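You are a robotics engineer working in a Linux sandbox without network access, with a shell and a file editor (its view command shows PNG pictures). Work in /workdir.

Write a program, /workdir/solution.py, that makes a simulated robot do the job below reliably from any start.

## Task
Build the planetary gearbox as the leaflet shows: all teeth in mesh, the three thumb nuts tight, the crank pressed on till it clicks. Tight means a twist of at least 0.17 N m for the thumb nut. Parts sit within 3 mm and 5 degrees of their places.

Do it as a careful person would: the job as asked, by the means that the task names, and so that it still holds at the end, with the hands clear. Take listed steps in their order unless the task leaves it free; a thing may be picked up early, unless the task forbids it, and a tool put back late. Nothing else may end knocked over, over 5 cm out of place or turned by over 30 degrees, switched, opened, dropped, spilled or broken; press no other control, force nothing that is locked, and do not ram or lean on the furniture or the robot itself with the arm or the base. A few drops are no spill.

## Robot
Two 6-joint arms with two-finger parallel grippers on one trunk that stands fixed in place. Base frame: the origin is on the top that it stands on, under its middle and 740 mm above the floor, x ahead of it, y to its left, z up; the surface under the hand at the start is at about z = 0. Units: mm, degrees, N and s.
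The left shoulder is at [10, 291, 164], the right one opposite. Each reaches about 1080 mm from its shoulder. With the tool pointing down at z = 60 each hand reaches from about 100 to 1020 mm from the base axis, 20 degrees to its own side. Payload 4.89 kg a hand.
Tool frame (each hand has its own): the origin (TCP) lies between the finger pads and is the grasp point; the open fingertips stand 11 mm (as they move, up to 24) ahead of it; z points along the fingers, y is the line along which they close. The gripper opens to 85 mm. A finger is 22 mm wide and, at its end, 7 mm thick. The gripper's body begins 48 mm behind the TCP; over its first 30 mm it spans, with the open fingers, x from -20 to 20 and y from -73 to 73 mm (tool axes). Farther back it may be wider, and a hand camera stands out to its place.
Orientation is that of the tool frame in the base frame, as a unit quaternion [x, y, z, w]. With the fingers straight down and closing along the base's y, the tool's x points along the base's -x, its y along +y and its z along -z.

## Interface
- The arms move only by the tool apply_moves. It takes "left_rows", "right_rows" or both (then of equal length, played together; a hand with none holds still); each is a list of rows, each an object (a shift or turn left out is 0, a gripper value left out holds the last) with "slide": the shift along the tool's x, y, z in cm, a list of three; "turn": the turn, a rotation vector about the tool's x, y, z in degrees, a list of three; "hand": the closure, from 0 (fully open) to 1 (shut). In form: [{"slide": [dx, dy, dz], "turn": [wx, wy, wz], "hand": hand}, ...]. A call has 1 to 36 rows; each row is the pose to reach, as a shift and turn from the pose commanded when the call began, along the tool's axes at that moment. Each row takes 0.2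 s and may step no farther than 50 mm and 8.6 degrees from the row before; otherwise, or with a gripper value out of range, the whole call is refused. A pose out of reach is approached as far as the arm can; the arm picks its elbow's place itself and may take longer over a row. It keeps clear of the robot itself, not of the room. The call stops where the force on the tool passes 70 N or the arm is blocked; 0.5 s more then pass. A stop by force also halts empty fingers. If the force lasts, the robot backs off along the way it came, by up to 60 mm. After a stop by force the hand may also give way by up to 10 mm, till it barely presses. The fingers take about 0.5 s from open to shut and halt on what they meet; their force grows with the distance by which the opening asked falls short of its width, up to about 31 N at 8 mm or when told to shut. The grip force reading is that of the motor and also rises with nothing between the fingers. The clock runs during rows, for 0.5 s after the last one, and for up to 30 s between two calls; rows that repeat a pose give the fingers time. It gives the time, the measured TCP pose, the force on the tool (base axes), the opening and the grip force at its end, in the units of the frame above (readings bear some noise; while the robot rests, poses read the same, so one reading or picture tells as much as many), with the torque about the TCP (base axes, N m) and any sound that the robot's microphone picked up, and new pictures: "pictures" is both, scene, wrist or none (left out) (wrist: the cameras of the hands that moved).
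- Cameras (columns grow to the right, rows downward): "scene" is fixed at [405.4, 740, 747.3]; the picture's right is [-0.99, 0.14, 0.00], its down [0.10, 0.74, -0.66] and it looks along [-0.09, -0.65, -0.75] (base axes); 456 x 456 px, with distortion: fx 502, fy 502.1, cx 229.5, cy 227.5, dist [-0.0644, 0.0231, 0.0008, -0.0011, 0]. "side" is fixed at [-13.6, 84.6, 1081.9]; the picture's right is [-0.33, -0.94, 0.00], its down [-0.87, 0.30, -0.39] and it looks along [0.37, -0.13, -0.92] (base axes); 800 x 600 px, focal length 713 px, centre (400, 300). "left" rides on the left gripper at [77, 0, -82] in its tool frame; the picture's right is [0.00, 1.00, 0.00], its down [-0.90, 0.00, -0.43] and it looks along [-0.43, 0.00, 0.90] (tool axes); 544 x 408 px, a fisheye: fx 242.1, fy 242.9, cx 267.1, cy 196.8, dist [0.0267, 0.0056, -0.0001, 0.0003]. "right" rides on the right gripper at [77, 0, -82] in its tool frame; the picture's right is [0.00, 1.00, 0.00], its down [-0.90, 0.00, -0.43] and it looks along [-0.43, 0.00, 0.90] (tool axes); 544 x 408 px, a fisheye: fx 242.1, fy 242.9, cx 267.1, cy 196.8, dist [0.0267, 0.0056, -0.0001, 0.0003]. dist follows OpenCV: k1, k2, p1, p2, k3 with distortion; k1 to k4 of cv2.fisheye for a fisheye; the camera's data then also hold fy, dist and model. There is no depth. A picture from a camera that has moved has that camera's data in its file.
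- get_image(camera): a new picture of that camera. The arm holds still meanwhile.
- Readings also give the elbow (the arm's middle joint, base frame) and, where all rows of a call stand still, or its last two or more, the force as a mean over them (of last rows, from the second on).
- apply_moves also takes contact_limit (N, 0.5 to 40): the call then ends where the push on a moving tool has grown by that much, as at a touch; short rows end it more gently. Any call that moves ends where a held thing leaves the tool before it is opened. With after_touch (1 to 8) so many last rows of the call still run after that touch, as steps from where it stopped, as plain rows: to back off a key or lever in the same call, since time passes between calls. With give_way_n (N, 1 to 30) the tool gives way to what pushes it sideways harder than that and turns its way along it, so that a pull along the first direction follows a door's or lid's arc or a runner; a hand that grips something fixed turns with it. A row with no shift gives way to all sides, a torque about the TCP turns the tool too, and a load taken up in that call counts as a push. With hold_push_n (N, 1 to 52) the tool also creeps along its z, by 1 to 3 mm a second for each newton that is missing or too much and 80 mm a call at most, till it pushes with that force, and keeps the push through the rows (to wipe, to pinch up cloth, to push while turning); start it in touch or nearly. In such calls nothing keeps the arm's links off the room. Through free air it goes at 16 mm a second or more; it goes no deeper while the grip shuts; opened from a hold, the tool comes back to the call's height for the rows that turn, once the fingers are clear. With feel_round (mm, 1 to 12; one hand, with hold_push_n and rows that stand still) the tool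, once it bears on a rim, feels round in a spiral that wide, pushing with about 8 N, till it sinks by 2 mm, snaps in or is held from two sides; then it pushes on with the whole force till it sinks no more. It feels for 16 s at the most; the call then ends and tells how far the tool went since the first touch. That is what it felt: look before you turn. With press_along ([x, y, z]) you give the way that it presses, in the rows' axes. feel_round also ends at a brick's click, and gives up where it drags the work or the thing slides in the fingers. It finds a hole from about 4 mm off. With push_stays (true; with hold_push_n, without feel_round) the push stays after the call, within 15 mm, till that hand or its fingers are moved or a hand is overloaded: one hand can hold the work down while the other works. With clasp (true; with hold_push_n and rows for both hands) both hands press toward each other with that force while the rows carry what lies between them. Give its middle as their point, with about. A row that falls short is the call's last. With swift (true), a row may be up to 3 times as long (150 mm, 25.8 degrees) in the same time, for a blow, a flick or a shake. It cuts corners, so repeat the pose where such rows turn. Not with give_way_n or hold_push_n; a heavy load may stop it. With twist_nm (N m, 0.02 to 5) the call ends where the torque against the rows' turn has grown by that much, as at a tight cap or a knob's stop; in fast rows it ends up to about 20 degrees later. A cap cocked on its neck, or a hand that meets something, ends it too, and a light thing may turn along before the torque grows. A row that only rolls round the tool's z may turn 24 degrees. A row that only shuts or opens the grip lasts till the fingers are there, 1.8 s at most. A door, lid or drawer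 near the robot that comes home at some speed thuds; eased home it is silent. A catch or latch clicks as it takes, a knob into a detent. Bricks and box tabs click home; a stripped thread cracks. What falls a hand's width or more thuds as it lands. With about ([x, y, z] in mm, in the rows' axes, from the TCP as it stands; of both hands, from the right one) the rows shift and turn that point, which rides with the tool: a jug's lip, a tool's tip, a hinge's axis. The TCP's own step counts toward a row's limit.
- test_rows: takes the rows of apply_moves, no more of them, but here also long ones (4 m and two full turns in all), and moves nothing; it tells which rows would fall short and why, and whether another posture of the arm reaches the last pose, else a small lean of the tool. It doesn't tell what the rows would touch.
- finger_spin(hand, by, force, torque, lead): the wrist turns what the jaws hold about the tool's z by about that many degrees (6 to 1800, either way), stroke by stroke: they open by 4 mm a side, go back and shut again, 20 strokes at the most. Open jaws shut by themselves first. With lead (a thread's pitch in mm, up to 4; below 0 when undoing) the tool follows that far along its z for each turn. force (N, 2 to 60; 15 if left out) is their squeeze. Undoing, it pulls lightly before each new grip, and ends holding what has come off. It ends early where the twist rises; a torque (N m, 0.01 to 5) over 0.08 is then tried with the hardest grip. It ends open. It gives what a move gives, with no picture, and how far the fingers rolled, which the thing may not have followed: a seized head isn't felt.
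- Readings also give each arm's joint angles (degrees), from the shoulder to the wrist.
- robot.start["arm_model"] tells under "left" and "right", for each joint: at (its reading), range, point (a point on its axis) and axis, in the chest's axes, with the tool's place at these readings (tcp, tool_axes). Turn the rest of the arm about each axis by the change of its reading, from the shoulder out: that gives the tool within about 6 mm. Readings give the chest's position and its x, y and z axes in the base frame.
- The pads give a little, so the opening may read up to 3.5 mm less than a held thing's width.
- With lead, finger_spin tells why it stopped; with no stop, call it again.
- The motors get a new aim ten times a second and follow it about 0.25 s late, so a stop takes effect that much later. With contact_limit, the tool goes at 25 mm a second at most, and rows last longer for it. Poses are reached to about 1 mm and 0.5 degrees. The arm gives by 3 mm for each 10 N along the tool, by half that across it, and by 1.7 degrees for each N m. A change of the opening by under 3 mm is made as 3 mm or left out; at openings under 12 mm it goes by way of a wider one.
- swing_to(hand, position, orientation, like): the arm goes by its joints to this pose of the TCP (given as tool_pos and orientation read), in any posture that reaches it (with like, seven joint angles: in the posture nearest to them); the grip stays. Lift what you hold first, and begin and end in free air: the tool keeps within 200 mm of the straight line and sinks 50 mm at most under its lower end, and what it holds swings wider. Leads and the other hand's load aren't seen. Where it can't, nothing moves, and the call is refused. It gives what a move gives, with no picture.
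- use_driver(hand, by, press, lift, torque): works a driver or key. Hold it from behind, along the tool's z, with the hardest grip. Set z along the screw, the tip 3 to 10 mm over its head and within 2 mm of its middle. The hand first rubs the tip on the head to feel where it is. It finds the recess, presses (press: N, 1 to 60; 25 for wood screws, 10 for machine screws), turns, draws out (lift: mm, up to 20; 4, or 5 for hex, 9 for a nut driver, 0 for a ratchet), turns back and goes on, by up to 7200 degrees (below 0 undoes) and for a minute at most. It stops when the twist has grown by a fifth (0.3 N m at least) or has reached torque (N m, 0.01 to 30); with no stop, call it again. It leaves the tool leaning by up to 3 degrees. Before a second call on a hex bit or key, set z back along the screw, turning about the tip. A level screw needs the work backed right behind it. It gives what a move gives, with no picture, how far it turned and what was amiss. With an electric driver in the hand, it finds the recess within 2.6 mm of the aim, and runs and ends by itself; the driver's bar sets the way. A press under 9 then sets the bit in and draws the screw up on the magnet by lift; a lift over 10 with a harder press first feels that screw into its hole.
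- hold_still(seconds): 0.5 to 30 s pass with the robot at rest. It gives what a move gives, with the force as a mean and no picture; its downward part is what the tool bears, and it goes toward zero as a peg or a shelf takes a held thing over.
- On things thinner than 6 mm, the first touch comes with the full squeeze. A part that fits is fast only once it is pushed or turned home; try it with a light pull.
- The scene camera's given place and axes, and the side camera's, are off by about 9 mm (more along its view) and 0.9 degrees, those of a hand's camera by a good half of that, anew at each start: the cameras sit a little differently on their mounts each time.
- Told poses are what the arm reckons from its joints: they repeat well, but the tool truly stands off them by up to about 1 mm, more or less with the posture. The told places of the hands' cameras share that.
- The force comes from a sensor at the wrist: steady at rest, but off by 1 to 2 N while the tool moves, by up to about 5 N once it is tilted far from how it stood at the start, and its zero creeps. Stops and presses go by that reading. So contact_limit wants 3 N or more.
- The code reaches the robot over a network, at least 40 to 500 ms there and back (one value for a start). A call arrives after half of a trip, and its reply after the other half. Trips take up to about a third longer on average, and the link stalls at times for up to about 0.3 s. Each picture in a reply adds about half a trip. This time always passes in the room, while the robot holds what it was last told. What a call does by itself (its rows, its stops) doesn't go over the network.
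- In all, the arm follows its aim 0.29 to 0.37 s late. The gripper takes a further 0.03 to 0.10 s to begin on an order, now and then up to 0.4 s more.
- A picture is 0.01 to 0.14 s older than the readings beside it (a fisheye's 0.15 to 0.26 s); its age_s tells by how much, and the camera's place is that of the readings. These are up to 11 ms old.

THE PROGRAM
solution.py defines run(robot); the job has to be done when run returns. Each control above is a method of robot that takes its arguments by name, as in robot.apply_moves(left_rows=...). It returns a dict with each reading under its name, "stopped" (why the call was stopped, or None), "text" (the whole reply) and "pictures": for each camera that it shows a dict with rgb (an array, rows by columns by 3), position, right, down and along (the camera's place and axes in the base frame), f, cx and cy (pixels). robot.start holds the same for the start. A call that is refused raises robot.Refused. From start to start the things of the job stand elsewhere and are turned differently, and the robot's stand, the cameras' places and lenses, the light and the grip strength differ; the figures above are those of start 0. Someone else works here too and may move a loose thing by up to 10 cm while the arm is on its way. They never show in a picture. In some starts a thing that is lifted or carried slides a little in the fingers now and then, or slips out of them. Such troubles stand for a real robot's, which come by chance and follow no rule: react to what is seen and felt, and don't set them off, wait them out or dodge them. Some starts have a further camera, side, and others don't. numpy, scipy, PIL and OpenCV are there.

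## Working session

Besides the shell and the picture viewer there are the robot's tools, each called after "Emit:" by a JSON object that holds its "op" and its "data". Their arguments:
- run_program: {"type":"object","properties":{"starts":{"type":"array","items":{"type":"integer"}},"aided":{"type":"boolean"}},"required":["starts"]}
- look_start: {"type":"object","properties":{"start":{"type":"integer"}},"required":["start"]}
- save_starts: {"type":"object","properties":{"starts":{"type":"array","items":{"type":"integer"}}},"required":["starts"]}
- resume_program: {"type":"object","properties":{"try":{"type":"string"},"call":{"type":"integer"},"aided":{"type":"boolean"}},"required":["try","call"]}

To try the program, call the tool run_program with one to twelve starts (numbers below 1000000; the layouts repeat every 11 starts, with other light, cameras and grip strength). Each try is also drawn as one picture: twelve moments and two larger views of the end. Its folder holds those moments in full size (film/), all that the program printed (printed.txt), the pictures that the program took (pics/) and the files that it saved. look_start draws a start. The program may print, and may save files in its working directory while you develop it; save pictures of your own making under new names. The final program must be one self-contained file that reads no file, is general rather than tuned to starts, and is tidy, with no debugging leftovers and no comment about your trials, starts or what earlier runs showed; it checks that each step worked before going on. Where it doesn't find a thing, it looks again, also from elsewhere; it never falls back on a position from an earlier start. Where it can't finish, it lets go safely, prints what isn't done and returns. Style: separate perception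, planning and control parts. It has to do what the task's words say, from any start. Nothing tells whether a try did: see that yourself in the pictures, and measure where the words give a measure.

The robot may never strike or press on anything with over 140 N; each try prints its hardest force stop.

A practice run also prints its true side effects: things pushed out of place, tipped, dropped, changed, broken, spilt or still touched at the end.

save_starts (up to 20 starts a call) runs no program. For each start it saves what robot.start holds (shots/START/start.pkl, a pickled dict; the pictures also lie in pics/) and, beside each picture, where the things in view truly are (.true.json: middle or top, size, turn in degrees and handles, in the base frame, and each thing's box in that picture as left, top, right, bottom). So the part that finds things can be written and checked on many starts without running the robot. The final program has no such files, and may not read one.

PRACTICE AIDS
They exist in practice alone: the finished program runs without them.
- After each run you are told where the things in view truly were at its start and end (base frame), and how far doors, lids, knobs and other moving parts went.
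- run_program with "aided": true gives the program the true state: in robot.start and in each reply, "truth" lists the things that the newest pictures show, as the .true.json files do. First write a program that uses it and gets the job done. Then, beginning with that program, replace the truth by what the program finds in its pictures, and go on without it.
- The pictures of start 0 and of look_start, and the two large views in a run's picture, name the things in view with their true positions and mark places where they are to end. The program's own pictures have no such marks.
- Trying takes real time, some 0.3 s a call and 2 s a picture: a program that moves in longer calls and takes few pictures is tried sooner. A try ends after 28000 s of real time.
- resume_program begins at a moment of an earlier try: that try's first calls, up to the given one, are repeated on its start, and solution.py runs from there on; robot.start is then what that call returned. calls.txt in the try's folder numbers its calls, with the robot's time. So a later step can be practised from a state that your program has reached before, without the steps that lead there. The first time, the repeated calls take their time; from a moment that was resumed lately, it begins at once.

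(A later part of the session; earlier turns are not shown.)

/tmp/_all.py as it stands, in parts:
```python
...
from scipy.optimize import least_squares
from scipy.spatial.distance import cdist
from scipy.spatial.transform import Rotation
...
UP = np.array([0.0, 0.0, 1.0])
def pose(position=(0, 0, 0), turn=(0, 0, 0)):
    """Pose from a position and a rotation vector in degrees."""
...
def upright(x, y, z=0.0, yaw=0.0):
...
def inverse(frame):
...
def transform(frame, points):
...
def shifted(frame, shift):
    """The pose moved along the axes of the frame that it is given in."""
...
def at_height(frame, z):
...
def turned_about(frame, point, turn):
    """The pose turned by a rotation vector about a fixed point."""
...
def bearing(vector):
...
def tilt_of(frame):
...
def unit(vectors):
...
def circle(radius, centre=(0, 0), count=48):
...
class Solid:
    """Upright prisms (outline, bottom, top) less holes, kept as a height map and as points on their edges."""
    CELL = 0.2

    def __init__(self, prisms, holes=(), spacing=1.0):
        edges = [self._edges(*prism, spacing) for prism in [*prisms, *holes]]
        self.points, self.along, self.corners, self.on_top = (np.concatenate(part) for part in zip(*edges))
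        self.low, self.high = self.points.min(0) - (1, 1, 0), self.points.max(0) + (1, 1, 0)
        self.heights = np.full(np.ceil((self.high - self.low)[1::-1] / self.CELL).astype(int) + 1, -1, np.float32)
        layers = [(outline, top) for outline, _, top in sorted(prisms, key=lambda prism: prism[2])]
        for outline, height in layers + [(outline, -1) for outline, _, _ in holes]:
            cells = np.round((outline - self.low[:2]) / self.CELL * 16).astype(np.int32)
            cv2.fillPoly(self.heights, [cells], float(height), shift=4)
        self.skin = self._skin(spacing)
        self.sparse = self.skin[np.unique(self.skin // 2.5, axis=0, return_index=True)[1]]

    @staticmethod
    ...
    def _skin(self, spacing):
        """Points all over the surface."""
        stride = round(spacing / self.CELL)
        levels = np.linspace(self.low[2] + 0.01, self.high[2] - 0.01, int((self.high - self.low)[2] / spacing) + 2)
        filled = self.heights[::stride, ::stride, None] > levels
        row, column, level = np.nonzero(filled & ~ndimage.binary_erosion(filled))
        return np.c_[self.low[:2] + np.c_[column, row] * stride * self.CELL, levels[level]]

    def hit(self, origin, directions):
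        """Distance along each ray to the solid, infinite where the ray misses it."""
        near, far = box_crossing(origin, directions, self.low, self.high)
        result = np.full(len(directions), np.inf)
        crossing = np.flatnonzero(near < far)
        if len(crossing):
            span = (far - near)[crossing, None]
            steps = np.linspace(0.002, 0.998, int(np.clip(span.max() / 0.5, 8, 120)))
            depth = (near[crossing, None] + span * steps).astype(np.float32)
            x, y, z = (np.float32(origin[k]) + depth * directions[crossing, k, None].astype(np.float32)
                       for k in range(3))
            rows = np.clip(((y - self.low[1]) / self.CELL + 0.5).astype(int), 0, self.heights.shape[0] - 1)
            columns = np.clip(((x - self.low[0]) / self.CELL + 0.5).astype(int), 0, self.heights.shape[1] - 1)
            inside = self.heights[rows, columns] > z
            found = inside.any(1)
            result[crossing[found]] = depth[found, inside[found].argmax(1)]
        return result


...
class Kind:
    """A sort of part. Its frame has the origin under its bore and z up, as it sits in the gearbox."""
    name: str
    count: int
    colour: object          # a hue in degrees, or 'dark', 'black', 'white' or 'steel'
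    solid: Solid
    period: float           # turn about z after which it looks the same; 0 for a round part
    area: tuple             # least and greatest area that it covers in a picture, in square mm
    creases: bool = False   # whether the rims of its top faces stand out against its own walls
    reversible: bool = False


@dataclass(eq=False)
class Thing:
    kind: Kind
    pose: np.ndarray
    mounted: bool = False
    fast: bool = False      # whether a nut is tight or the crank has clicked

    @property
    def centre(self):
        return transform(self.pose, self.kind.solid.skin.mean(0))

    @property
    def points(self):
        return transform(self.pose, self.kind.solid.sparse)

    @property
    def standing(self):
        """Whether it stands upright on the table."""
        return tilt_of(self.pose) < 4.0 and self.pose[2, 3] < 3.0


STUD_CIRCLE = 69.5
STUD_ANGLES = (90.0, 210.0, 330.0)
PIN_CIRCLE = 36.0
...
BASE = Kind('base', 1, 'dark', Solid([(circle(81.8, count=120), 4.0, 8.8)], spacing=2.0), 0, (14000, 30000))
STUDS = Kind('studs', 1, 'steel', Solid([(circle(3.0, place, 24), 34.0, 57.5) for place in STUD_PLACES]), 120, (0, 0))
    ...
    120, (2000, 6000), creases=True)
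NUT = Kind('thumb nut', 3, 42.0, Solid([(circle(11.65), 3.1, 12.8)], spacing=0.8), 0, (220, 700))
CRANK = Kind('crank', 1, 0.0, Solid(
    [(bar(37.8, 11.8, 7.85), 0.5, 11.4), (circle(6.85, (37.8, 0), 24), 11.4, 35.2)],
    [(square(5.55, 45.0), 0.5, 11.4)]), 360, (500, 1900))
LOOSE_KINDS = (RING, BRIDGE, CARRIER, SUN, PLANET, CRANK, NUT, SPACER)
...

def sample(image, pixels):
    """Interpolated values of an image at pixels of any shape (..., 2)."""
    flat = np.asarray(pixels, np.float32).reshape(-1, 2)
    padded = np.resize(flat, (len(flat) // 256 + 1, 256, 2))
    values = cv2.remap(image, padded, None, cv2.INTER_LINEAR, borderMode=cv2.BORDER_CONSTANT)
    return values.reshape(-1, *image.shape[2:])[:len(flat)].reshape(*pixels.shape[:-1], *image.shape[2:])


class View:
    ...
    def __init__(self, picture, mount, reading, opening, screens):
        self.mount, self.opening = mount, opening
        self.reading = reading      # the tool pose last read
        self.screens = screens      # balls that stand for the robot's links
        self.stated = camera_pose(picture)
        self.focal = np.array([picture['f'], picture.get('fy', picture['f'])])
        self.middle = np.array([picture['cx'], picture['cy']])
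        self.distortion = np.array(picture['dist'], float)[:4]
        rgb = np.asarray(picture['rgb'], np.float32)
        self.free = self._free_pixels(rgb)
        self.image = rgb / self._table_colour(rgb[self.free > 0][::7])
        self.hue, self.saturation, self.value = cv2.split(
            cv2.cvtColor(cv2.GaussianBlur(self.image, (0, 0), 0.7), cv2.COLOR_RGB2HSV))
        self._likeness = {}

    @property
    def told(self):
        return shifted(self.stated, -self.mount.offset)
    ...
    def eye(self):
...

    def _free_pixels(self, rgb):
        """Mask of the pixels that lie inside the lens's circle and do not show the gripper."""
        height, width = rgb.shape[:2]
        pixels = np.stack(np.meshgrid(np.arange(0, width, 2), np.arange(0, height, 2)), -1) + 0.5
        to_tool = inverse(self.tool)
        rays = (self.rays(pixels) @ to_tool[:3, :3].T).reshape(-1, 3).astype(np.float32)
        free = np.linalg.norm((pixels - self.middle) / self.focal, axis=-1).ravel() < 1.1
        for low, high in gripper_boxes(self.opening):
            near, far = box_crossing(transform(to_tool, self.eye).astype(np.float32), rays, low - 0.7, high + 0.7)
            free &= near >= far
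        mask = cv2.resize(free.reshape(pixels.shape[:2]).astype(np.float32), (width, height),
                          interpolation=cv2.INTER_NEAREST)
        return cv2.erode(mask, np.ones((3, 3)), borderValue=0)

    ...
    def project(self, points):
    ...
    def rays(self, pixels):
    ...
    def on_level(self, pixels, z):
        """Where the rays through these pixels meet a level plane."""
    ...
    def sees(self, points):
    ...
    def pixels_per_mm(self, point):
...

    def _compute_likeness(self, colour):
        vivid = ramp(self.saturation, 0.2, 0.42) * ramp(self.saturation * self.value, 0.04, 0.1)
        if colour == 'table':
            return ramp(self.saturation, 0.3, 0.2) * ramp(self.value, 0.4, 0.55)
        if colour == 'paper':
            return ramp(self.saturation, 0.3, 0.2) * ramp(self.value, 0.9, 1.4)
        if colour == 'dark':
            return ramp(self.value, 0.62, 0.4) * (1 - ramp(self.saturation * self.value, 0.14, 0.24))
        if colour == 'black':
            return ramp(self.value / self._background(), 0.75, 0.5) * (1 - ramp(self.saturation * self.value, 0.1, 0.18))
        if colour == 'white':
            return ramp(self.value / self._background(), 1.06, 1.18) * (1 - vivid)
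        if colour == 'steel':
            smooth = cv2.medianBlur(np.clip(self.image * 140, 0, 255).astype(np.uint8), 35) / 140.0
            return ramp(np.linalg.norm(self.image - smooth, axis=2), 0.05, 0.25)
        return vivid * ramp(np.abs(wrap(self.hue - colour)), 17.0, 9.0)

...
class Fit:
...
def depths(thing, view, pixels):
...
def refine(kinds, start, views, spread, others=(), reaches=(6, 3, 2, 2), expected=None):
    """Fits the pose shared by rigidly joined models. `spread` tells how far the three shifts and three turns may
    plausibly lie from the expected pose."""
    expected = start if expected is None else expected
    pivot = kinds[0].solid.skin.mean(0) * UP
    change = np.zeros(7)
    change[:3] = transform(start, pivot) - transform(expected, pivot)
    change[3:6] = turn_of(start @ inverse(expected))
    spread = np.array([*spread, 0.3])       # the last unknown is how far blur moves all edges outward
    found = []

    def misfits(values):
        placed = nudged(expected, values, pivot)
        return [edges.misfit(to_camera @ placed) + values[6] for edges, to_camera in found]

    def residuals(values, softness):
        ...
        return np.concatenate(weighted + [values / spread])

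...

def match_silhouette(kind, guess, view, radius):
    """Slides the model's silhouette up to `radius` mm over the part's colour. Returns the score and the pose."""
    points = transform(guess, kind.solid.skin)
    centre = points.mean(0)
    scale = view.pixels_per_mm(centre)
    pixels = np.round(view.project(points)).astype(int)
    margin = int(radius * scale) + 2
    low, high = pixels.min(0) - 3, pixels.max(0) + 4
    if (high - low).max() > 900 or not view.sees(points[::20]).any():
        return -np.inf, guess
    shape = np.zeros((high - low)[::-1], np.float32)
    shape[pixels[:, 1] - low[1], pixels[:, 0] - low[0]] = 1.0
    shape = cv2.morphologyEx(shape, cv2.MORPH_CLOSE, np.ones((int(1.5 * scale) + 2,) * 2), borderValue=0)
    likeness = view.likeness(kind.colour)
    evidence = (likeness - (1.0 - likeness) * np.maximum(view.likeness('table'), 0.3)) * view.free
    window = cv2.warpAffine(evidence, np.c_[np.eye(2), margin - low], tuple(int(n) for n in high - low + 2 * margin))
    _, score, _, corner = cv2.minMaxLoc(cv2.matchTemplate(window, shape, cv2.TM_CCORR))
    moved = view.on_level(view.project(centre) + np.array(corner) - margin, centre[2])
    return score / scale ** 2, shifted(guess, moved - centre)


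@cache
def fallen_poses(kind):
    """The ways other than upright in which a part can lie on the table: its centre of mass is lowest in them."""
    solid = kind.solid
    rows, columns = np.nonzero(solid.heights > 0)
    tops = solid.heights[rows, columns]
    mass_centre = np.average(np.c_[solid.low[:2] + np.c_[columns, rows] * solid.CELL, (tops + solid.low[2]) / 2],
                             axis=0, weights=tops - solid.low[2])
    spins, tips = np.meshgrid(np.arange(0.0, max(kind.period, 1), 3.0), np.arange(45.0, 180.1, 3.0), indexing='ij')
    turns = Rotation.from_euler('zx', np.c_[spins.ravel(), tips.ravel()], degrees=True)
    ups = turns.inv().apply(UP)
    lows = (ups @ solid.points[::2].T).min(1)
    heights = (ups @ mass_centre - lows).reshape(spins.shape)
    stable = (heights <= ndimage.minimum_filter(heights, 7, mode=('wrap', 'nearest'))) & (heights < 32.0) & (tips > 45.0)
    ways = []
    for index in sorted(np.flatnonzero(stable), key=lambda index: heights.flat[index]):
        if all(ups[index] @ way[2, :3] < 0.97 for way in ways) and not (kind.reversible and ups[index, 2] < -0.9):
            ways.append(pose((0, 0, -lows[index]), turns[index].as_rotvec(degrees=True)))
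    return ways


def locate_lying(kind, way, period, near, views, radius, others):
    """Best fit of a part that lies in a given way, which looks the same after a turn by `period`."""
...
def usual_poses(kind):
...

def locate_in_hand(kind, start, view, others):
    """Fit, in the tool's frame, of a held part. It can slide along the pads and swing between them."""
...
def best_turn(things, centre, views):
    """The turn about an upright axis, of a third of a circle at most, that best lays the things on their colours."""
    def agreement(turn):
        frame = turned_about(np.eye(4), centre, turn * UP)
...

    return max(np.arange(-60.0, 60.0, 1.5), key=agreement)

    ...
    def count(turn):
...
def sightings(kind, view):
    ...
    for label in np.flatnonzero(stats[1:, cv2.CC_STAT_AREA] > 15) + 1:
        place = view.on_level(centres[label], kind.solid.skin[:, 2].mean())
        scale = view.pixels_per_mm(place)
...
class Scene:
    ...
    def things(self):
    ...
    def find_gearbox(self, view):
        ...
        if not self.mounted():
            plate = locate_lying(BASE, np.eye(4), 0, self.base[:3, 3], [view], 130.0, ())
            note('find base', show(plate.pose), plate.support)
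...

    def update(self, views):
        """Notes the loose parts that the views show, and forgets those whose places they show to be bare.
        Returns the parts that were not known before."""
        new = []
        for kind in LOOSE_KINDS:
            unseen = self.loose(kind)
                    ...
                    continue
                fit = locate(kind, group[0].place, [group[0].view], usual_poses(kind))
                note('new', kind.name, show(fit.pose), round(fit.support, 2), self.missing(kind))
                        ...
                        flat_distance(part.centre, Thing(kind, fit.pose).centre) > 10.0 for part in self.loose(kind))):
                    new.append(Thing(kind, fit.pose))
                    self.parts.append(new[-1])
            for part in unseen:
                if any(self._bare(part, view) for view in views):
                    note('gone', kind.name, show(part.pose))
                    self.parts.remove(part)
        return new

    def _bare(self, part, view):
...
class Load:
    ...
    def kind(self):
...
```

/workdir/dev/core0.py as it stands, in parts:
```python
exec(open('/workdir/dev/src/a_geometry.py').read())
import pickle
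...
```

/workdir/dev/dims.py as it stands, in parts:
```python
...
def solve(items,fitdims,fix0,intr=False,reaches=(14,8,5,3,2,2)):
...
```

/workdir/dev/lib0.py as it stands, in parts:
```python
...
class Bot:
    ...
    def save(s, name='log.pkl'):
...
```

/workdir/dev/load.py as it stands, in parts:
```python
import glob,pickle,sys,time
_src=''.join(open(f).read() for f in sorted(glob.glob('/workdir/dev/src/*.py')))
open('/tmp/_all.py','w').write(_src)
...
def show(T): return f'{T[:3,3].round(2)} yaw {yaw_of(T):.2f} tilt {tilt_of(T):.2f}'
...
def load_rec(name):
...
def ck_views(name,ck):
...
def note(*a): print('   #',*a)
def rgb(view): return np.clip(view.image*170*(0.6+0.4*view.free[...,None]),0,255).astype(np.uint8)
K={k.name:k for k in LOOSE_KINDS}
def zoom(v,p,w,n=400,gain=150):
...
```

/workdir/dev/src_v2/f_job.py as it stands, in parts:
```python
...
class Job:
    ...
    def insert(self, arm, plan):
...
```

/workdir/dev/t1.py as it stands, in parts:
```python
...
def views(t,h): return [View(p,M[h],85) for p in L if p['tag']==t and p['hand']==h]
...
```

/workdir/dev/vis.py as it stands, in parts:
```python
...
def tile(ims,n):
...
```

```bash
cd /workdir; for r in runs/021_start*; do echo "== $r"; grep -h "stopped at\|feel_round\|=====" $r/trace.txt | sed -e 's/.*feel_round.*first touch:/FEEL/' -e 's/.*feel_round.*/FEEL nostop/' -e 's/ *# =====.*) \([a-z]* *[a-z]*\).*/\n\1:/' -e 's/ *# stopped at//' | tr '\n' ' ' | sed -e 's/\([a-z ]*:\)/\n\1/g' | grep '[0-9]' | cut -c1-170 | tr '\n' '|'; echo; done
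```

```text
== runs/021_start0
  ring gear:  9.93 [-0.05  0.09]|  planet carrier:  10.22 [ 0.43 -0.33]|  planet gear:  17.81 [-0.09 -0.68]|  planet gear:  18.03 [-0.14  0.59]|  planet gear:  37.75 [ 0.1  -0.18] FEEL [-2.4, 0.2, -19.8]  17.65 [-2.05 -0.45]|  sun gear:  17.7 [ 0.46 -0.36]|  spacer checkpoint:  29.93 [-0.31  0.03]|  spacer checkpoint:  29.82 [0.97 0.15]|  spacer checkpoint:  29.79 [0.62 0.23]|  bearing bridge:  44.71 [0.63 0.16]|  thumb nut:  56.05 [ 0.04 -0.18]|  thumb nut:  55.59 [-0.46  0.06]|
== runs/021_start1
  ring gear:  9.89 [ 0.44 -0.27]|  planet carrier:  9.75 [ 0.33 -0.16]|  planet gear:  17.72 [0.28 0.02]|  planet gear:  17.87 [-0.08  0.01]|  planet gear:  17.65 [ 0.39 -0.25]|  sun gear:  17.87 [ 0.23 -0.15]|  spacer checkpoint:  29.13 [ 0.17 -0.37]|  spacer checkpoint:  29.83 [0.2  0.35]|  spacer checkpoint:  29.91 [-0.43  0.55]|  bearing bridge:  44.69 [-0.1  0.1]|
== runs/021_start2
  ring gear:  55.69 [-0.38 -0.14] FEEL [-0.8, 0.5, -44.3]  9.76 [0.2  0.06]|  planet carrier:  10.34 [-0.16  0.17]|  planet gear:  37.86 [ 0.33 -0.38] FEEL [-2.4, -1.3, -19.8]  18.06 [-1.58 -1.45]|  planet gear:  17.61 [ 0.14 -0.49]|  planet gear:  17.82 [-0.1 -0.3]|  sun gear:  18.13 [ 0.24 -0.28]|  spacer checkpoint:  30.39 [ 0.22 -0.48]|  spacer checkpoint:  29.97 [0.53 0.13]|  spacer checkpoint:  30.08 [-0.14  0.27]|  bearing bridge:  45.22 [ 0.53 -0.19]|
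== runs/021_start3
  ring gear:  55.69 [-0.02 -0.29] FEEL [0.4, 0.5, -44.2]  8.76 [-0.19 -0.63]|  planet carrier:  10.21 [ 0.19 -0.18]|  planet gear:  18.1 [-0.07  0.11]|  planet gear:  18.21 [-0.65  0.19]|  planet gear:  17.97 [-0.29  0.16]|  sun gear:  18.1 [ 0.13 -0.04]|  spacer checkpoint:  30.11 [ 0.33 -0.35]|  spacer checkpoint:  29.87 [0.28 0.33]|  spacer checkpoint:  30.13 [-0.41 -0.43]|  bearing bridge:  45.22 [ 0.05 -0.05]|  thumb nut:  56.0 [-0.54 -0.28]|
== runs/021_start4
  ring gear:  9.93 [ 0.49 -0.56]|  planet carrier:  9.78 [ 0.18 -0.25]|  planet gear:  18.08 [0.07 0.28]|  planet gear:  18.07 [-0.04 -0.18]|  planet gear:  18.13 [-0.14 -0.64]|  sun gear:  17.97 [ 0.41 -0.78]|  spacer checkpoint:  29.91 [-0.14 -0.06]|  spacer checkpoint:  30.05 [0.43 0.73]|  spacer checkpoint:  29.93 [0.27 0.19]|  bearing bridge:  45.02 [-0.05  0.29]|  thumb nut:  55.71 [0.46 0.38]|  thumb nut:  55.52 [ 0.75 -0.32]|  thumb nut:  55.6 [0.06 0.01]|  crank checkpoint:  61.05 [-0.01 -0.09]|
== runs/021_start6
  ring gear:  58.1 [-0.1  -0.37] FEEL [-0.1, 3.6, -12.2]  52.73 [0.66 0.43]|
```

```bash
cd /workdir; cat > /tmp/a.py <<'EOF'
import sys; sys.path.insert(0,'/workdir/dev')
exec(open('/workdir/dev/load.py').read())
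ims=[]
for run,ck in (('021_start1',346),('021_start2',342),('021_start3',449)):
    s,log=load_rec(run)
    V,d=ck_views(run,f'/workdir/runs/{run}/ck{ck}.pkl')
    idx=[i for i in V if i<=ck][-2:]
    T=[t for t in log[idx[-1]-1][2].get('truth',[]) if 'nut' in t['name']]
    print(run,[(t['centre'],t['size'],t.get('yaw'),t.get('tilt')) for t in T],[show(p[1]) for p in d['parts'] if 'nut' in p[0] and not p[2]])
    p=[p[1] for p in d['parts'] if 'nut' in p[0] and not p[2] and tilt_of(p[1])>10][0]
    for i in idx: ims.append(zoom(V[i](),Thing(NUT,p).centre,45,260))
vis.save('a',vis.tile(ims,6))
EOF
python /tmp/a.py; for s in 1 2; do L=$(grep -n "slipped out" runs/021_start$s/trace.txt | head -1 | cut -d: -f1); sed -n "$((L-3)),$((L))p" runs/021_start$s/trace.txt | cut -c1-230; done
```

```text
021_start1 [([241.0, -171.0, 7.0], [24.0, 23.0, 13.0], 52.0, 0), ([349.0, -310.0, 7.0], [24.0, 23.0, 13.0], -73.0, 0), ([409.0, 139.0, 7.0], [24.0, 23.0, 13.0], -127.0, 0)] ['[ 348.59 -309.64   -0.01] yaw 0.16 tilt 0.00', '[ 239.93 -171.26   -0.01] yaw 0.55 tilt 0.00', '[409.07 138.1   15.73] yaw -0.33 tilt 180.00']
021_start2 [([123.0, -194.0, 7.0], [24.0, 23.0, 13.0], -144.0, 0), ([441.0, 136.0, 7.0], [24.0, 23.0, 13.0], -61.0, 0), ([136.0, -20.0, 7.0], [24.0, 23.0, 13.0], 6.0, 180)] ['[441.06 136.33  -0.03] yaw 1.73 tilt 0.00', '[ 122.39 -194.64   -0.04] yaw -9.89 tilt 0.00', '[135.7  -20.47  13.85] yaw -1.50 tilt 180.00']
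021_start3 [([146.0, -221.0, 7.0], [24.0, 23.0, 13.0], -31.0, 0), ([104.0, -214.0, 7.0], [24.0, 23.0, 13.0], -133.0, 0), ([280.0, 27.0, 56.0], [24.0, 23.0, 13.0], 142.0, 0)] ['[ 103.67 -214.49   -0.01] yaw 4.32 tilt 0.00', '[ 145.95 -220.86   15.68] yaw 4.58 tilt 180.00']
334 apply_moves {'left_rows': 6} t=591.3 p=[463.5, 138.4, 71.6] F=[0.2, 0.0, 0.6] M=[0.03, 0.02, -0.01] w=23.6 g=40.9  
335 test_rows {'left_rows': 7}  every row is in reach
336 apply_moves {'left_rows': 9} t=593.3 p=[354.2, 141.8, 131.3] F=[0.2, 0.5, 1.7] M=[-0.04, 0.03, 0.01] w=0.0 g=29.9 STOP stopped in row 6 (left hand): the held thing left the tool; the commanded pose is now the measured one hear
   # SETBACK a part slipped out of the left hand checkpoint 336
330 get_image {'camera': 'left'}  
   # gripped 24.2 23.5 seen [-0.45 -0.26  0.08] [-0.13  0.2   0.04] 1.0 60 apart 0.42
331 apply_moves {'left_rows': 6} t=641.3 p=[152.9, 16.3, 71.5] F=[0.7, -0.2, -0.5] M=[0.02, 0.06, -0.01] w=0.0 g=32.2 STOP stopped in row 6 (left hand): the held thing left the tool; the commanded pose is now the measured one 
   # SETBACK a part slipped out of the left hand checkpoint 331
```

View /workdir/dev/v/a.png

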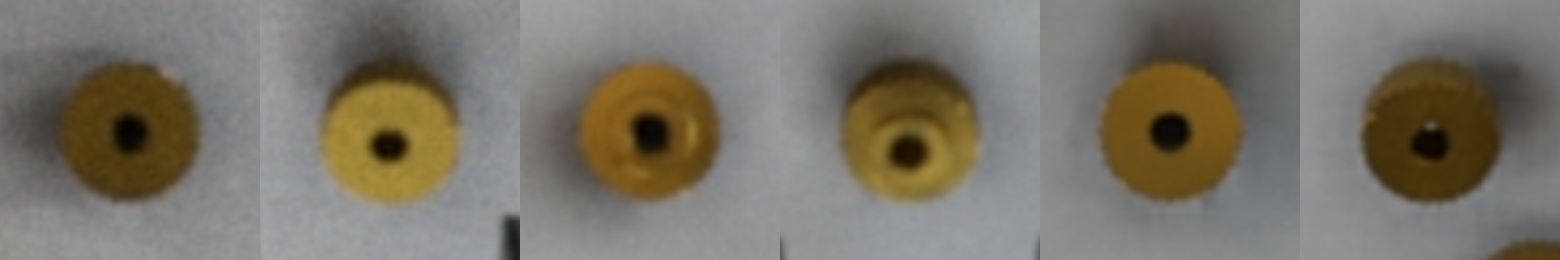

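```bash
cd /workdir; cp -r dev/src dev/src_v4; cat > /tmp/ed.py <<'EOF'
import re
def sub(path, old, new, count=1):
    s=open(path).read()
    assert s.count(old)>=1, (path, old[:60])
    assert count!=1 or s.count(old)==1, ('multi', path, old[:60])
    open(path,'w').write(s.replace(old,new))
def between(path, start, end, new):
    s=open(path).read()
    a=s.index(start); b=s.index(end,a) if end else len(s)
    open(path,'w').write(s[:a]+new+s[b:])
A,B,C,D,E,F=['/workdir/dev/src/'+n+'.py' for n in ('a_geometry','b_models','c_perception','d_planning','e_control','f_job')]
EOF
cp /tmp/ed.py dev/ed.py; cat > /tmp/e1.py <<'EOF'
exec(open('/workdir/dev/ed.py').read())
# ---- models
sub(B,'''kept as a height map and as points on their edges."""''','''kept as two height maps and as points on their edges."""''')
sub(B,'''        self.heights = np.full(np.ceil((self.high - self.low)[1::-1] / self.CELL).astype(int) + 1, -1, np.float32)
        layers = [(outline, top) for outline, _, top in sorted(prisms, key=lambda prism: prism[2])]
        for outline, height in layers + [(outline, -1) for outline, _, _ in holes]:
            cells = np.round((outline - self.low[:2]) / self.CELL * 16).astype(np.int32)
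            cv2.fillPoly(self.heights, [cells], float(height), shift=4)
        self.skin = self._skin(spacing)
        self.sparse = self.skin[np.unique(self.skin // 2.5, axis=0, return_index=True)[1]]
''','''        self.tops = self._map([(outline, top) for outline, _, top in sorted(prisms, key=lambda prism: prism[2])]
                              + [(outline, -1) for outline, _, _ in holes])
        self.bottoms = self._map([(outline, bottom) for outline, bottom, _ in sorted(prisms, key=lambda prism: -prism[1])])
        self.skin = self._skin(spacing)
        self.sparse = self.skin[np.unique(self.skin // 2.5, axis=0, return_index=True)[1]]
        self.middle = self.skin.mean(0)
        self.radius = np.linalg.norm(self.sparse - self.middle, axis=1).max()

    def _map(self, layers):
        """A map with each layer (outline, height) painted over the ones before."""
        heights = np.full(np.ceil((self.high - self.low)[1::-1] / self.CELL).astype(int) + 1, -1, np.float32)
        for outline, height in layers:
            cells = np.round((outline - self.low[:2]) / self.CELL * 16).astype(np.int32)
            cv2.fillPoly(heights, [cells], float(height), shift=4)
        return heights
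''')
sub(B,"filled = self.heights[::stride, ::stride, None] > levels","filled = (self.bottoms[::stride, ::stride, None] < levels) & (levels < self.tops[::stride, ::stride, None])")
sub(B,"0, self.heights.shape[0] - 1)","0, self.tops.shape[0] - 1)")
sub(B,"0, self.heights.shape[1] - 1)","0, self.tops.shape[1] - 1)")
sub(B,"inside = self.heights[rows, columns] > z","inside = (self.bottoms[rows, columns] < z) & (z < self.tops[rows, columns])")
sub(B,'''    reversible: bool = False

''','''    reversible: bool = False
    bore: float = 0.0       # radius of a bore that is too narrow for light to get in

''')
sub(B,'''    fast: bool = False      # whether a nut is tight or the crank has clicked
''','''    fast: bool = False      # whether a nut is tight or the crank has clicked
    doubtful: bool = False  # whether it may lie in another way than its pose says
''')
sub(B,"self.kind.solid.skin.mean(0))","self.kind.solid.middle)")
sub(B,"return tilt_of(self.pose) < 4.0 and self.pose[2, 3] < 3.0","return tilt_of(self.pose) < 1.0 and self.pose[2, 3] < 1.0")
sub(B,"NUT = Kind('thumb nut', 3, 42.0, Solid([(circle(11.65), 3.1, 12.8)], spacing=0.8), 0, (220, 700))",
"NUT = Kind('thumb nut', 3, 42.0, Solid([(circle(7.0), 0.2, 3.1), (circle(11.65), 3.1, 12.8)], spacing=0.8),\n           0, (220, 700), bore=3.0)")
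sub(B,'''STUD_CIRCLE = 69.5
''','''def on_table(kind, frame):
    """The pose raised or lowered till the part touches the table."""
    return shifted(frame, (0.3 - transform(frame, kind.solid.points)[:, 2].min()) * UP)


def likenesses(kind, frame):
    """The poses in which a part looks the same as in this one, but for turns about the upright."""
    return [frame @ upright(0, 0, 0, turn) for turn in np.arange(0.0, 360.0, kind.period or 15.0)]


STUD_CIRCLE = 69.5
''')

# ---- perception
sub(C,'''        self._likeness = {}

    @property
    def told''','''        self.depth = np.full_like(self.free, np.inf)        # distance to the known things that the picture shows
        self.explained = np.zeros_like(self.free)           # how much each pixel looks like such a thing
        self._likeness, self._evidence = {}, {}

    @property
    def told''')
sub(C,'''    def _free_pixels(self, rgb):
        """Mask of the pixels that lie inside the lens's circle and do not show the gripper."""
        height, width = rgb.shape[:2]
        pixels = np.stack(np.meshgrid(np.arange(0, width, 2), np.arange(0, height, 2)), -1) + 0.5
''','''    def knowing(self, things, balls):
        """The same picture, told which things are in it and which balls are in the way."""
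        view = copy.copy(self)
        view.free, view._evidence = self.free.copy(), {}
        layers = [self.rendered(thing) for thing in things]
        view.depth = np.min(layers, 0)
        for thing, layer in zip(things, layers):
            shown = cv2.dilate((np.isfinite(layer) & (layer == view.depth)).astype(np.float32), np.ones((5, 5)))
            view.explained = np.maximum(view.explained, shown * self.likeness(thing.kind.colour))
        for ball in np.vstack([balls, self.screens]):
            centre = np.round(self.project(ball[:3])).astype(int).tolist()
            cv2.circle(view.free, centre, int(ball[3] * self.pixels_per_mm(ball[:3])), 0.0, -1)
        return view

    def rendered(self, thing):
        """Map of the distance to the thing, infinite beside it."""
        result = np.full_like(self.free, np.inf)
        outline = self.project(thing.points)
        low, high = (np.clip(corner, 0, result.shape[::-1]).astype(int) for corner in (outline.min(0) - 5, outline.max(0) + 6))
        pixels = pixel_grid(low, high).reshape(-1, 2)
        result[pixels[:, 1], pixels[:, 0]] = depths(thing, self, pixels)
        return result

    def _free_pixels(self, rgb):
        """Mask of the pixels that lie inside the lens's circle and do not show the gripper."""
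        height, width = rgb.shape[:2]
        pixels = pixel_grid((0, 0), (width, height), 2) + 0.5
''')
sub(C,'''def sample(image, pixels):''','''def pixel_grid(low, high, step=1):
    return np.stack(np.meshgrid(np.arange(low[0], high[0], step), np.arange(low[1], high[1], step)), -1)


def sample(image, pixels):''')
sub(C,'''    def _compute_likeness(self, colour):''','''    def evidence(self, colour):
        """Map of how much each pixel speaks for (up to 1) or against (down to -1) an unknown part of this colour."""
        if colour not in self._evidence:
            likeness, other = self.likeness(colour), np.maximum(self.likeness('table'), self.explained)
            self._evidence[colour] = (likeness * (1.0 - self.explained) - (1.0 - likeness) * np.maximum(other, 0.3)) * self.free
        return self._evidence[colour]

    def _compute_likeness(self, colour):''')
sub(C,"pivot = kinds[0].solid.skin.mean(0) * UP","pivot = kinds[0].solid.middle * UP")
between(C,"def match_silhouette(","@cache",'''def match_silhouette(kind, guess, view, radius):
    """Slides the model's silhouette up to `radius` mm over the part's colour. Returns the score and the pose."""
    points, centre = transform(guess, kind.solid.skin), Thing(kind, guess).centre
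    scale = view.pixels_per_mm(centre)
    pixels = np.round(view.project(points)).astype(int)
    margin = int(radius * scale) + 2
    low, high = pixels.min(0) - 3, pixels.max(0) + 4
    if (high - low).max() > 900 or not view.sees(points[::20]).any():
        return 0.0, guess
    columns, rows = np.clip(pixels, 0, np.subtract(view.depth.shape[::-1], 1)).T
    pixels = pixels[np.linalg.norm(points - view.eye, axis=1) < view.depth[rows, columns] + 3.0] - low
    shape = np.zeros((high - low)[::-1], np.float32)
    shape[pixels[:, 1], pixels[:, 0]] = 1.0
    shape = cv2.morphologyEx(shape, cv2.MORPH_CLOSE, np.ones((int(1.5 * scale) + 2,) * 2), borderValue=0)
    window = cv2.warpAffine(view.evidence(kind.colour), np.c_[np.eye(2), margin - low], (high - low + 2 * margin).tolist())
    _, score, _, corner = cv2.minMaxLoc(cv2.matchTemplate(window, shape, cv2.TM_CCORR))
    moved = view.on_level(view.project(centre) + np.array(corner) - margin, centre[2])
    return score / scale ** 2, shifted(guess, moved - centre)


def match_views(kind, guess, views, radius):
    """Matches the silhouette in each view. Returns the score and the pose where the lines of sight meet."""
    centre, total = Thing(kind, guess).centre, 0.0
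    stiffness, pull = np.eye(3), np.zeros(3)
    for view in views:
        score, placed = match_silhouette(kind, guess, view, radius)
        shift = (placed - guess)[:3, 3]
        ray = unit(centre + shift - view.eye)
        across = max(score, 0.0) * (np.eye(3) - np.outer(ray, ray))
        stiffness, pull, total = stiffness + across, pull + across @ shift, total + score
    return total, shifted(guess, np.linalg.solve(stiffness, pull))


def agreement(thing, views):
    """How much the pixels that would show the thing speak for it."""
    total = 0.0
    for view in views:
        depth = view.rendered(thing)
        rows, columns = np.nonzero(depth < view.depth + 3.0)
        hits = transform(inverse(thing.pose), view.eye + view.rays(np.c_[columns, rows]) * depth[rows, columns, None])
        weights = np.where(np.hypot(hits[:, 0], hits[:, 1]) < thing.kind.bore, -3.0, 1.0)
        total += weights @ view.evidence(thing.kind.colour)[rows, columns] / view.pixels_per_mm(thing.centre) ** 2
    return total


''')
sub(C,'''    rows, columns = np.nonzero(solid.heights > 0)
    tops = solid.heights[rows, columns]
    mass_centre = np.average(np.c_[solid.low[:2] + np.c_[columns, rows] * solid.CELL, (tops + solid.low[2]) / 2],
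                             axis=0, weights=tops - solid.low[2])
''','''    rows, columns = np.nonzero(solid.tops > 0)
    tops, bottoms = solid.tops[rows, columns], solid.bottoms[rows, columns]
    mass_centre = np.average(np.c_[solid.low[:2] + np.c_[columns, rows] * solid.CELL, (tops + bottoms) / 2],
                             axis=0, weights=tops - bottoms)
''')
sub(C,"            ways.append(pose((0, 0, -lows[index]), turns[index].as_rotvec(degrees=True)))","            ways.append(on_table(kind, pose(turn=turns[index].as_rotvec(degrees=True))))")
sub(C,"    lows = (ups @ solid.points[::2].T).min(1)\n    heights = (ups @ mass_centre - lows).reshape(spins.shape)","    heights = (ups @ mass_centre - (ups @ solid.points[::2].T).min(1)).reshape(spins.shape)")
between(C,"def locate_lying(","def locate_in_hand",'''def fit_lying(kind, guess, views, shift, turn, others):
    """Fit of a part that keeps its height and tilt. The pictures may disagree a little about the height."""
    fit = refine([kind], guess, views, (shift, shift, 0.8, 0.01, 0.01, turn), others)
    doubt = 0.03 * max(0.0, (fit.pose[2, 3] - guess[2, 3]) ** 2 - 1.0)
    return Fit(at_height(fit.pose, guess[2, 3]), fit.support - doubt, fit.count)


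def lying_fits(kind, way, near, views, radius, others):
    """Fits of a part that lies in a given way within `radius` of a point; the first view is the best."""
    period = kind.period if abs(way[2, 2]) > 0.99 else 360
    matches = []
    for yaw in np.arange(0, max(period, 1), 5.0 if period < 360 else 10.0):
        guess = upright(0, 0, 0, yaw) @ way
        guess = shifted(guess, (np.asarray(near) - Thing(kind, guess).centre) * (1, 1, 0))
        matches.append(match_silhouette(kind, guess, views[0], radius))
    matches.sort(key=lambda match: -match[0])
    return [Fit(matches[0][1], 0.0, 0)] + [
        fit_lying(kind, match_silhouette(kind, guess, views[0], 4.0)[1], views, 20.0, 20.0, others)
        for score, guess in matches[:3] if score > max(0.3 * kind.area[0], 0.8 * matches[0][0])]


def locate(kind, near, views, radius=25.0, others=()):
    """Best fit of a part that lies on the table as such parts are laid out: upright, or the crank on its side."""
    ways = [np.eye(4)] + (fallen_poses(kind)[:2] if kind is CRANK else [])
    return max((fit for way in ways for fit in lying_fits(kind, way, near, views, radius, others)),
               key=lambda fit: fit.support)


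def orientations(kind):
    """Turns that lie about 20 degrees apart and cover all the ways in which the part may point."""
    for tip in np.arange(0.0, 101.0 if kind.reversible else 181.0, 20.0):
        for yaw in np.linspace(0.0, 360.0, int(17.5 * np.sin(np.radians(tip))) + 1, endpoint=False):
            for spin in np.arange(0.0, max(kind.period, 1), 20.0):
                yield upright(0, 0, 0, yaw) @ pose(turn=(tip, 0, 0)) @ upright(0, 0, 0, spin)


def leaning_fits(kind, near, views, others):
    """Fits of a part that may be turned in any way, as when it has fallen on other things."""
    guesses = [pose(near) @ turn @ pose(-kind.solid.middle) for turn in orientations(kind)]
    matches = sorted((match_views(kind, guess, views, 8.0 + kind.solid.radius / 4) for guess in guesses),
                     key=lambda match: -match[0])
    unlike = []
    for _, guess in matches:
        if len(unlike) < 7 and sum(guess[:3, 2] @ other[:3, 2] > 0.9 for other in unlike) < 2:
            unlike.append(guess)
    for guess in unlike:
        for step in (8.0, 8.0, 4.0, 4.0, 2.0):
            turns = step * np.vstack([np.zeros(3), guess[:3, :3].T, -guess[:3, :3].T])
            guess = max((match_views(kind, turned_about(guess, Thing(kind, guess).centre, turn), views, 4.0) for turn in turns),
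                        key=lambda match: match[0])[1]
        fit = refine([kind], guess, views, (4, 4, 4, 8, 8, 8), others, (4, 3, 2, 2))
        if kind.period == 0:
            fit.pose = fit.pose @ upright(0, 0, 0, bearing(fit.pose[2, :2]) - 90.0)
        yield fit


def locate_anywhere(kind, near, views, others):
    """Best fit of a part that may lie in any way, on the table or on the other things; the views know of those."""
    fits = [fit for way in [np.eye(4), *fallen_poses(kind)] for fit in lying_fits(kind, way, near, views, 25.0, others)]
    lying, surfaces = len(fits), KDTree(np.vstack([thing.points for thing in others]))
    if surfaces.query(near)[0] < kind.solid.radius + 10.0:
        fits += [fit for fit in leaning_fits(kind, near, views, others)
                 if surfaces.query(Thing(kind, fit.pose).points)[0].min() < 4.0]
    scores = np.array([agreement(Thing(kind, fit.pose), views) for fit in fits])
    merits = scores / max(scores.max(), 1.0) + [0.5 * fit.support for fit in fits] + 0.06 * (np.arange(len(fits)) < lying)
    note('candidates', [(int(i < lying), Thing(kind, fits[i].pose).centre.round().tolist(), round(tilt_of(fits[i].pose)), round(scores[i]), round(fits[i].support, 2)) for i in np.argsort(-merits)[:4]])
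    return fits[merits.argmax()]


def strange_spots(kind, views, points):
    """Those of the points at which most speaks for an unknown part of this kind, the likeliest first."""
    votes = []
    for view in views:
        blur = 0.5 * kind.solid.radius * view.focal[0] / view.eye[2]
        votes.append(sample(cv2.GaussianBlur(np.maximum(view.evidence(kind.colour), 0.0), (0, 0), blur), view.project(points)))
    votes = np.sqrt(np.sort(votes, 0)[-3:]).mean(0)
    for _ in range(3):
        best = votes.argmax()
        note('spot', points[best], round(votes[best], 2))
        if votes[best] > 0.2:
            yield points[best]
        votes[np.linalg.norm(points - points[best], axis=1) < 20.0 + kind.solid.radius] = 0.0


''')
sub(C,'''    def agreement(turn):''','''    def overlap(turn):''')
sub(C,"key=agreement)","key=overlap)")
sub(C,"kind.solid.skin[:, 2].mean())","kind.solid.middle[2])")
sub(C,"plate = locate_lying(BASE, np.eye(4), 0, self.base[:3, 3], [view], 130.0, ())","plate = locate(BASE, self.base[:3, 3], [view], 130.0)")
sub(C,"fit = locate(kind, group[0].place, [group[0].view], usual_poses(kind))","fit = locate(kind, group[0].place, [group[0].view])")
sub(C,'''    def update(self, views):
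        """Notes the loose parts that the views show, and forgets those whose places they show to be bare.
        Returns the parts that were not known before."""
        new = []
''','''    def hiding_places(self):
        """Points over the table and over the gearbox where a lost part's middle may be."""
        table = np.array(list(itertools.product(np.arange(0.0, 700.0, 5.0), np.arange(-650.0, 650.0, 5.0), [10.0])))
        near = table[np.linalg.norm(table[:, :2] - self.base[:2, 3], axis=1) < 110.0]
        return np.vstack([table] + [near + rise * UP for rise in np.arange(6.0, 75.0, 6.0)])

    def update(self, views, doubtful=True):
        """Notes the loose parts that the views show, and forgets those whose places they show to be bare."""
''')
sub(C,'''                    new.append(Thing(kind, fit.pose))
                    self.parts.append(new[-1])
''','''                    self.parts.append(Thing(kind, fit.pose, doubtful=doubtful))
''')
sub(C,'''                    self.parts.remove(part)
        return new
''','''                    self.parts.remove(part)
''')
sub(A,"from scipy.spatial.distance import cdist","from scipy.spatial import KDTree\nfrom scipy.spatial.distance import cdist")
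EOF
python /tmp/e1.py; cat > /tmp/a.py <<'EOF'
import sys; sys.path.insert(0,'/workdir/dev')
exec(open('/workdir/dev/load.py').read())
for k in LOOSE_KINDS: print(k.name,round(k.solid.radius),len(k.solid.skin),len(list(orientations(k))),[(round(tilt_of(w)),round(w[2,3],1),round(bearing(w[2,:2]))) for w in fallen_poses(k)])
for run,ck in (('021_start1',346),('021_start2',342),('021_start3',449)):
    V,d=ck_views(run,f'/workdir/runs/{run}/ck{ck}.pkl')
    idx=[i for i in V if i<=ck][-2:]
    p=[p[1] for p in d['parts'] if 'nut' in p[0] and not p[2] and tilt_of(p[1])>10][0]
    others=[Thing(BASE,d['base']),Thing(STUDS,d['base'])]+[Thing(K[q[0]],q[1]) for q in d['parts'] if q[1] is not p]
    t=time.time(); vs=[V[i]().knowing(others,d['leaflet']) for i in idx]; t1=time.time()
    fit=locate_anywhere(NUT,Thing(NUT,p).centre,vs,others); print(show(fit.pose),fit.support,round(t1-t,1),round(time.time()-t1,1))
    t=time.time(); print([(show(f.pose),round(f.support,2),round(agreement(Thing(NUT,f.pose),vs))) for f in leaning_fits(NUT,Thing(NUT,p).centre,vs,others)][:4],time.time()-t)
EOF
python /tmp/a.py
```

```text
ring gear 79 25703 426 []
bearing bridge 78 10462 636 [(180, np.float64(14.0), 38)]
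planet carrier 46 8121 636 [(180, np.float64(27.3), 68), (105, np.float64(29.3), 30)]
sun gear 37 5300 530 [(111, np.float64(23.1), 45), (108, np.float64(22.6), 15), (108, np.float64(22.6), 75)]
planet gear 22 4346 212 [(180, np.float64(23.8), 90), (129, np.float64(22.8), 75), (90, np.float64(20.2), 75)]
crank 35 4254 1908 [(90, np.float64(12.1), -96), (90, np.float64(12.1), 96), (147, np.float64(16.3), -33), (147, np.float64(16.3), 33), (180, np.float64(35.5), 86)]
thumb nut 13 2389 106 [(180, np.float64(13.1), 90), (90, np.float64(12.0), 90)]
spacer 10 1428 71 [(90, np.float64(7.7), 90)]
   # candidates [(1, [409.0, 138.0, 7.0], 0, 694, 0.96), (1, [409.0, 138.0, 6.0], 180, 652, np.float64(0.77)), (1, [407.0, 137.0, 12.0], 90, 586, np.float64(0.38)), (1, [407.0, 137.0, 12.0], 90, 573, np.float64(0.35))]
[409.   138.03   0.  ] yaw -0.43 tilt 0.00 0.9616858237547893 0.9 0.6
[('[408.92 138.08  16.14] yaw 60.29 tilt 179.24', 0.96, 679), ('[409.18 137.56   0.59] yaw -150.75 tilt 2.70', 0.97, 693), ('[408.92 138.05  16.12] yaw 80.62 tilt 179.27', 0.96, 681), ('[407.44 132.38  14.5 ] yaw 163.36 tilt 134.54', 0.92, 644)] 1.3675353527069092
   # candidates [(1, [136.0, -20.0, 6.0], 180, 666, 0.97), (1, [136.0, -20.0, 7.0], 0, 635, np.float64(0.9)), (1, [133.0, -22.0, 12.0], 90, 565, np.float64(0.35)), (1, [133.0, -22.0, 12.0], 90, 567, np.float64(0.33))]
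[135.69 -20.47  13.1 ] yaw -2.09 tilt 180.00 0.9689922480620154 0.7 0.5
[('[135.59 -20.07  14.5 ] yaw -0.54 tilt 175.11', 0.99, 670), ('[136.92 -20.21  -2.75] yaw -77.37 tilt 6.14', 0.98, 688), ('[135.27 -20.59  13.07] yaw 103.96 tilt 173.98', 0.98, 675), ('[134.19 -16.02  -0.12] yaw 19.95 tilt 39.53', 0.82, 693)] 1.3895981311798096
   # candidates [(1, [146.0, -221.0, 7.0], 0, 752, 0.98), (1, [146.0, -221.0, 6.0], 180, 718, np.float64(0.81)), (1, [149.0, -223.0, 12.0], 90, 575, np.float64(0.43)), (1, [148.0, -224.0, 12.0], 90, 560, 0.43)]
[ 145.99 -220.91    0.  ] yaw 4.33 tilt 0.00 0.9846153846153847 0.6 0.5
[('[ 146.2  -220.97   15.35] yaw -118.46 tilt 176.53', 0.99, 737), ('[ 145.97 -221.53   15.23] yaw -177.62 tilt 172.07', 0.93, 739), ('[ 146.01 -220.87   15.96] yaw -40.78 tilt 179.61', 0.99, 741), ('[ 145.36 -220.45   -0.55] yaw 56.81 tilt 3.64', 0.98, 756)] 1.489802598953247
```

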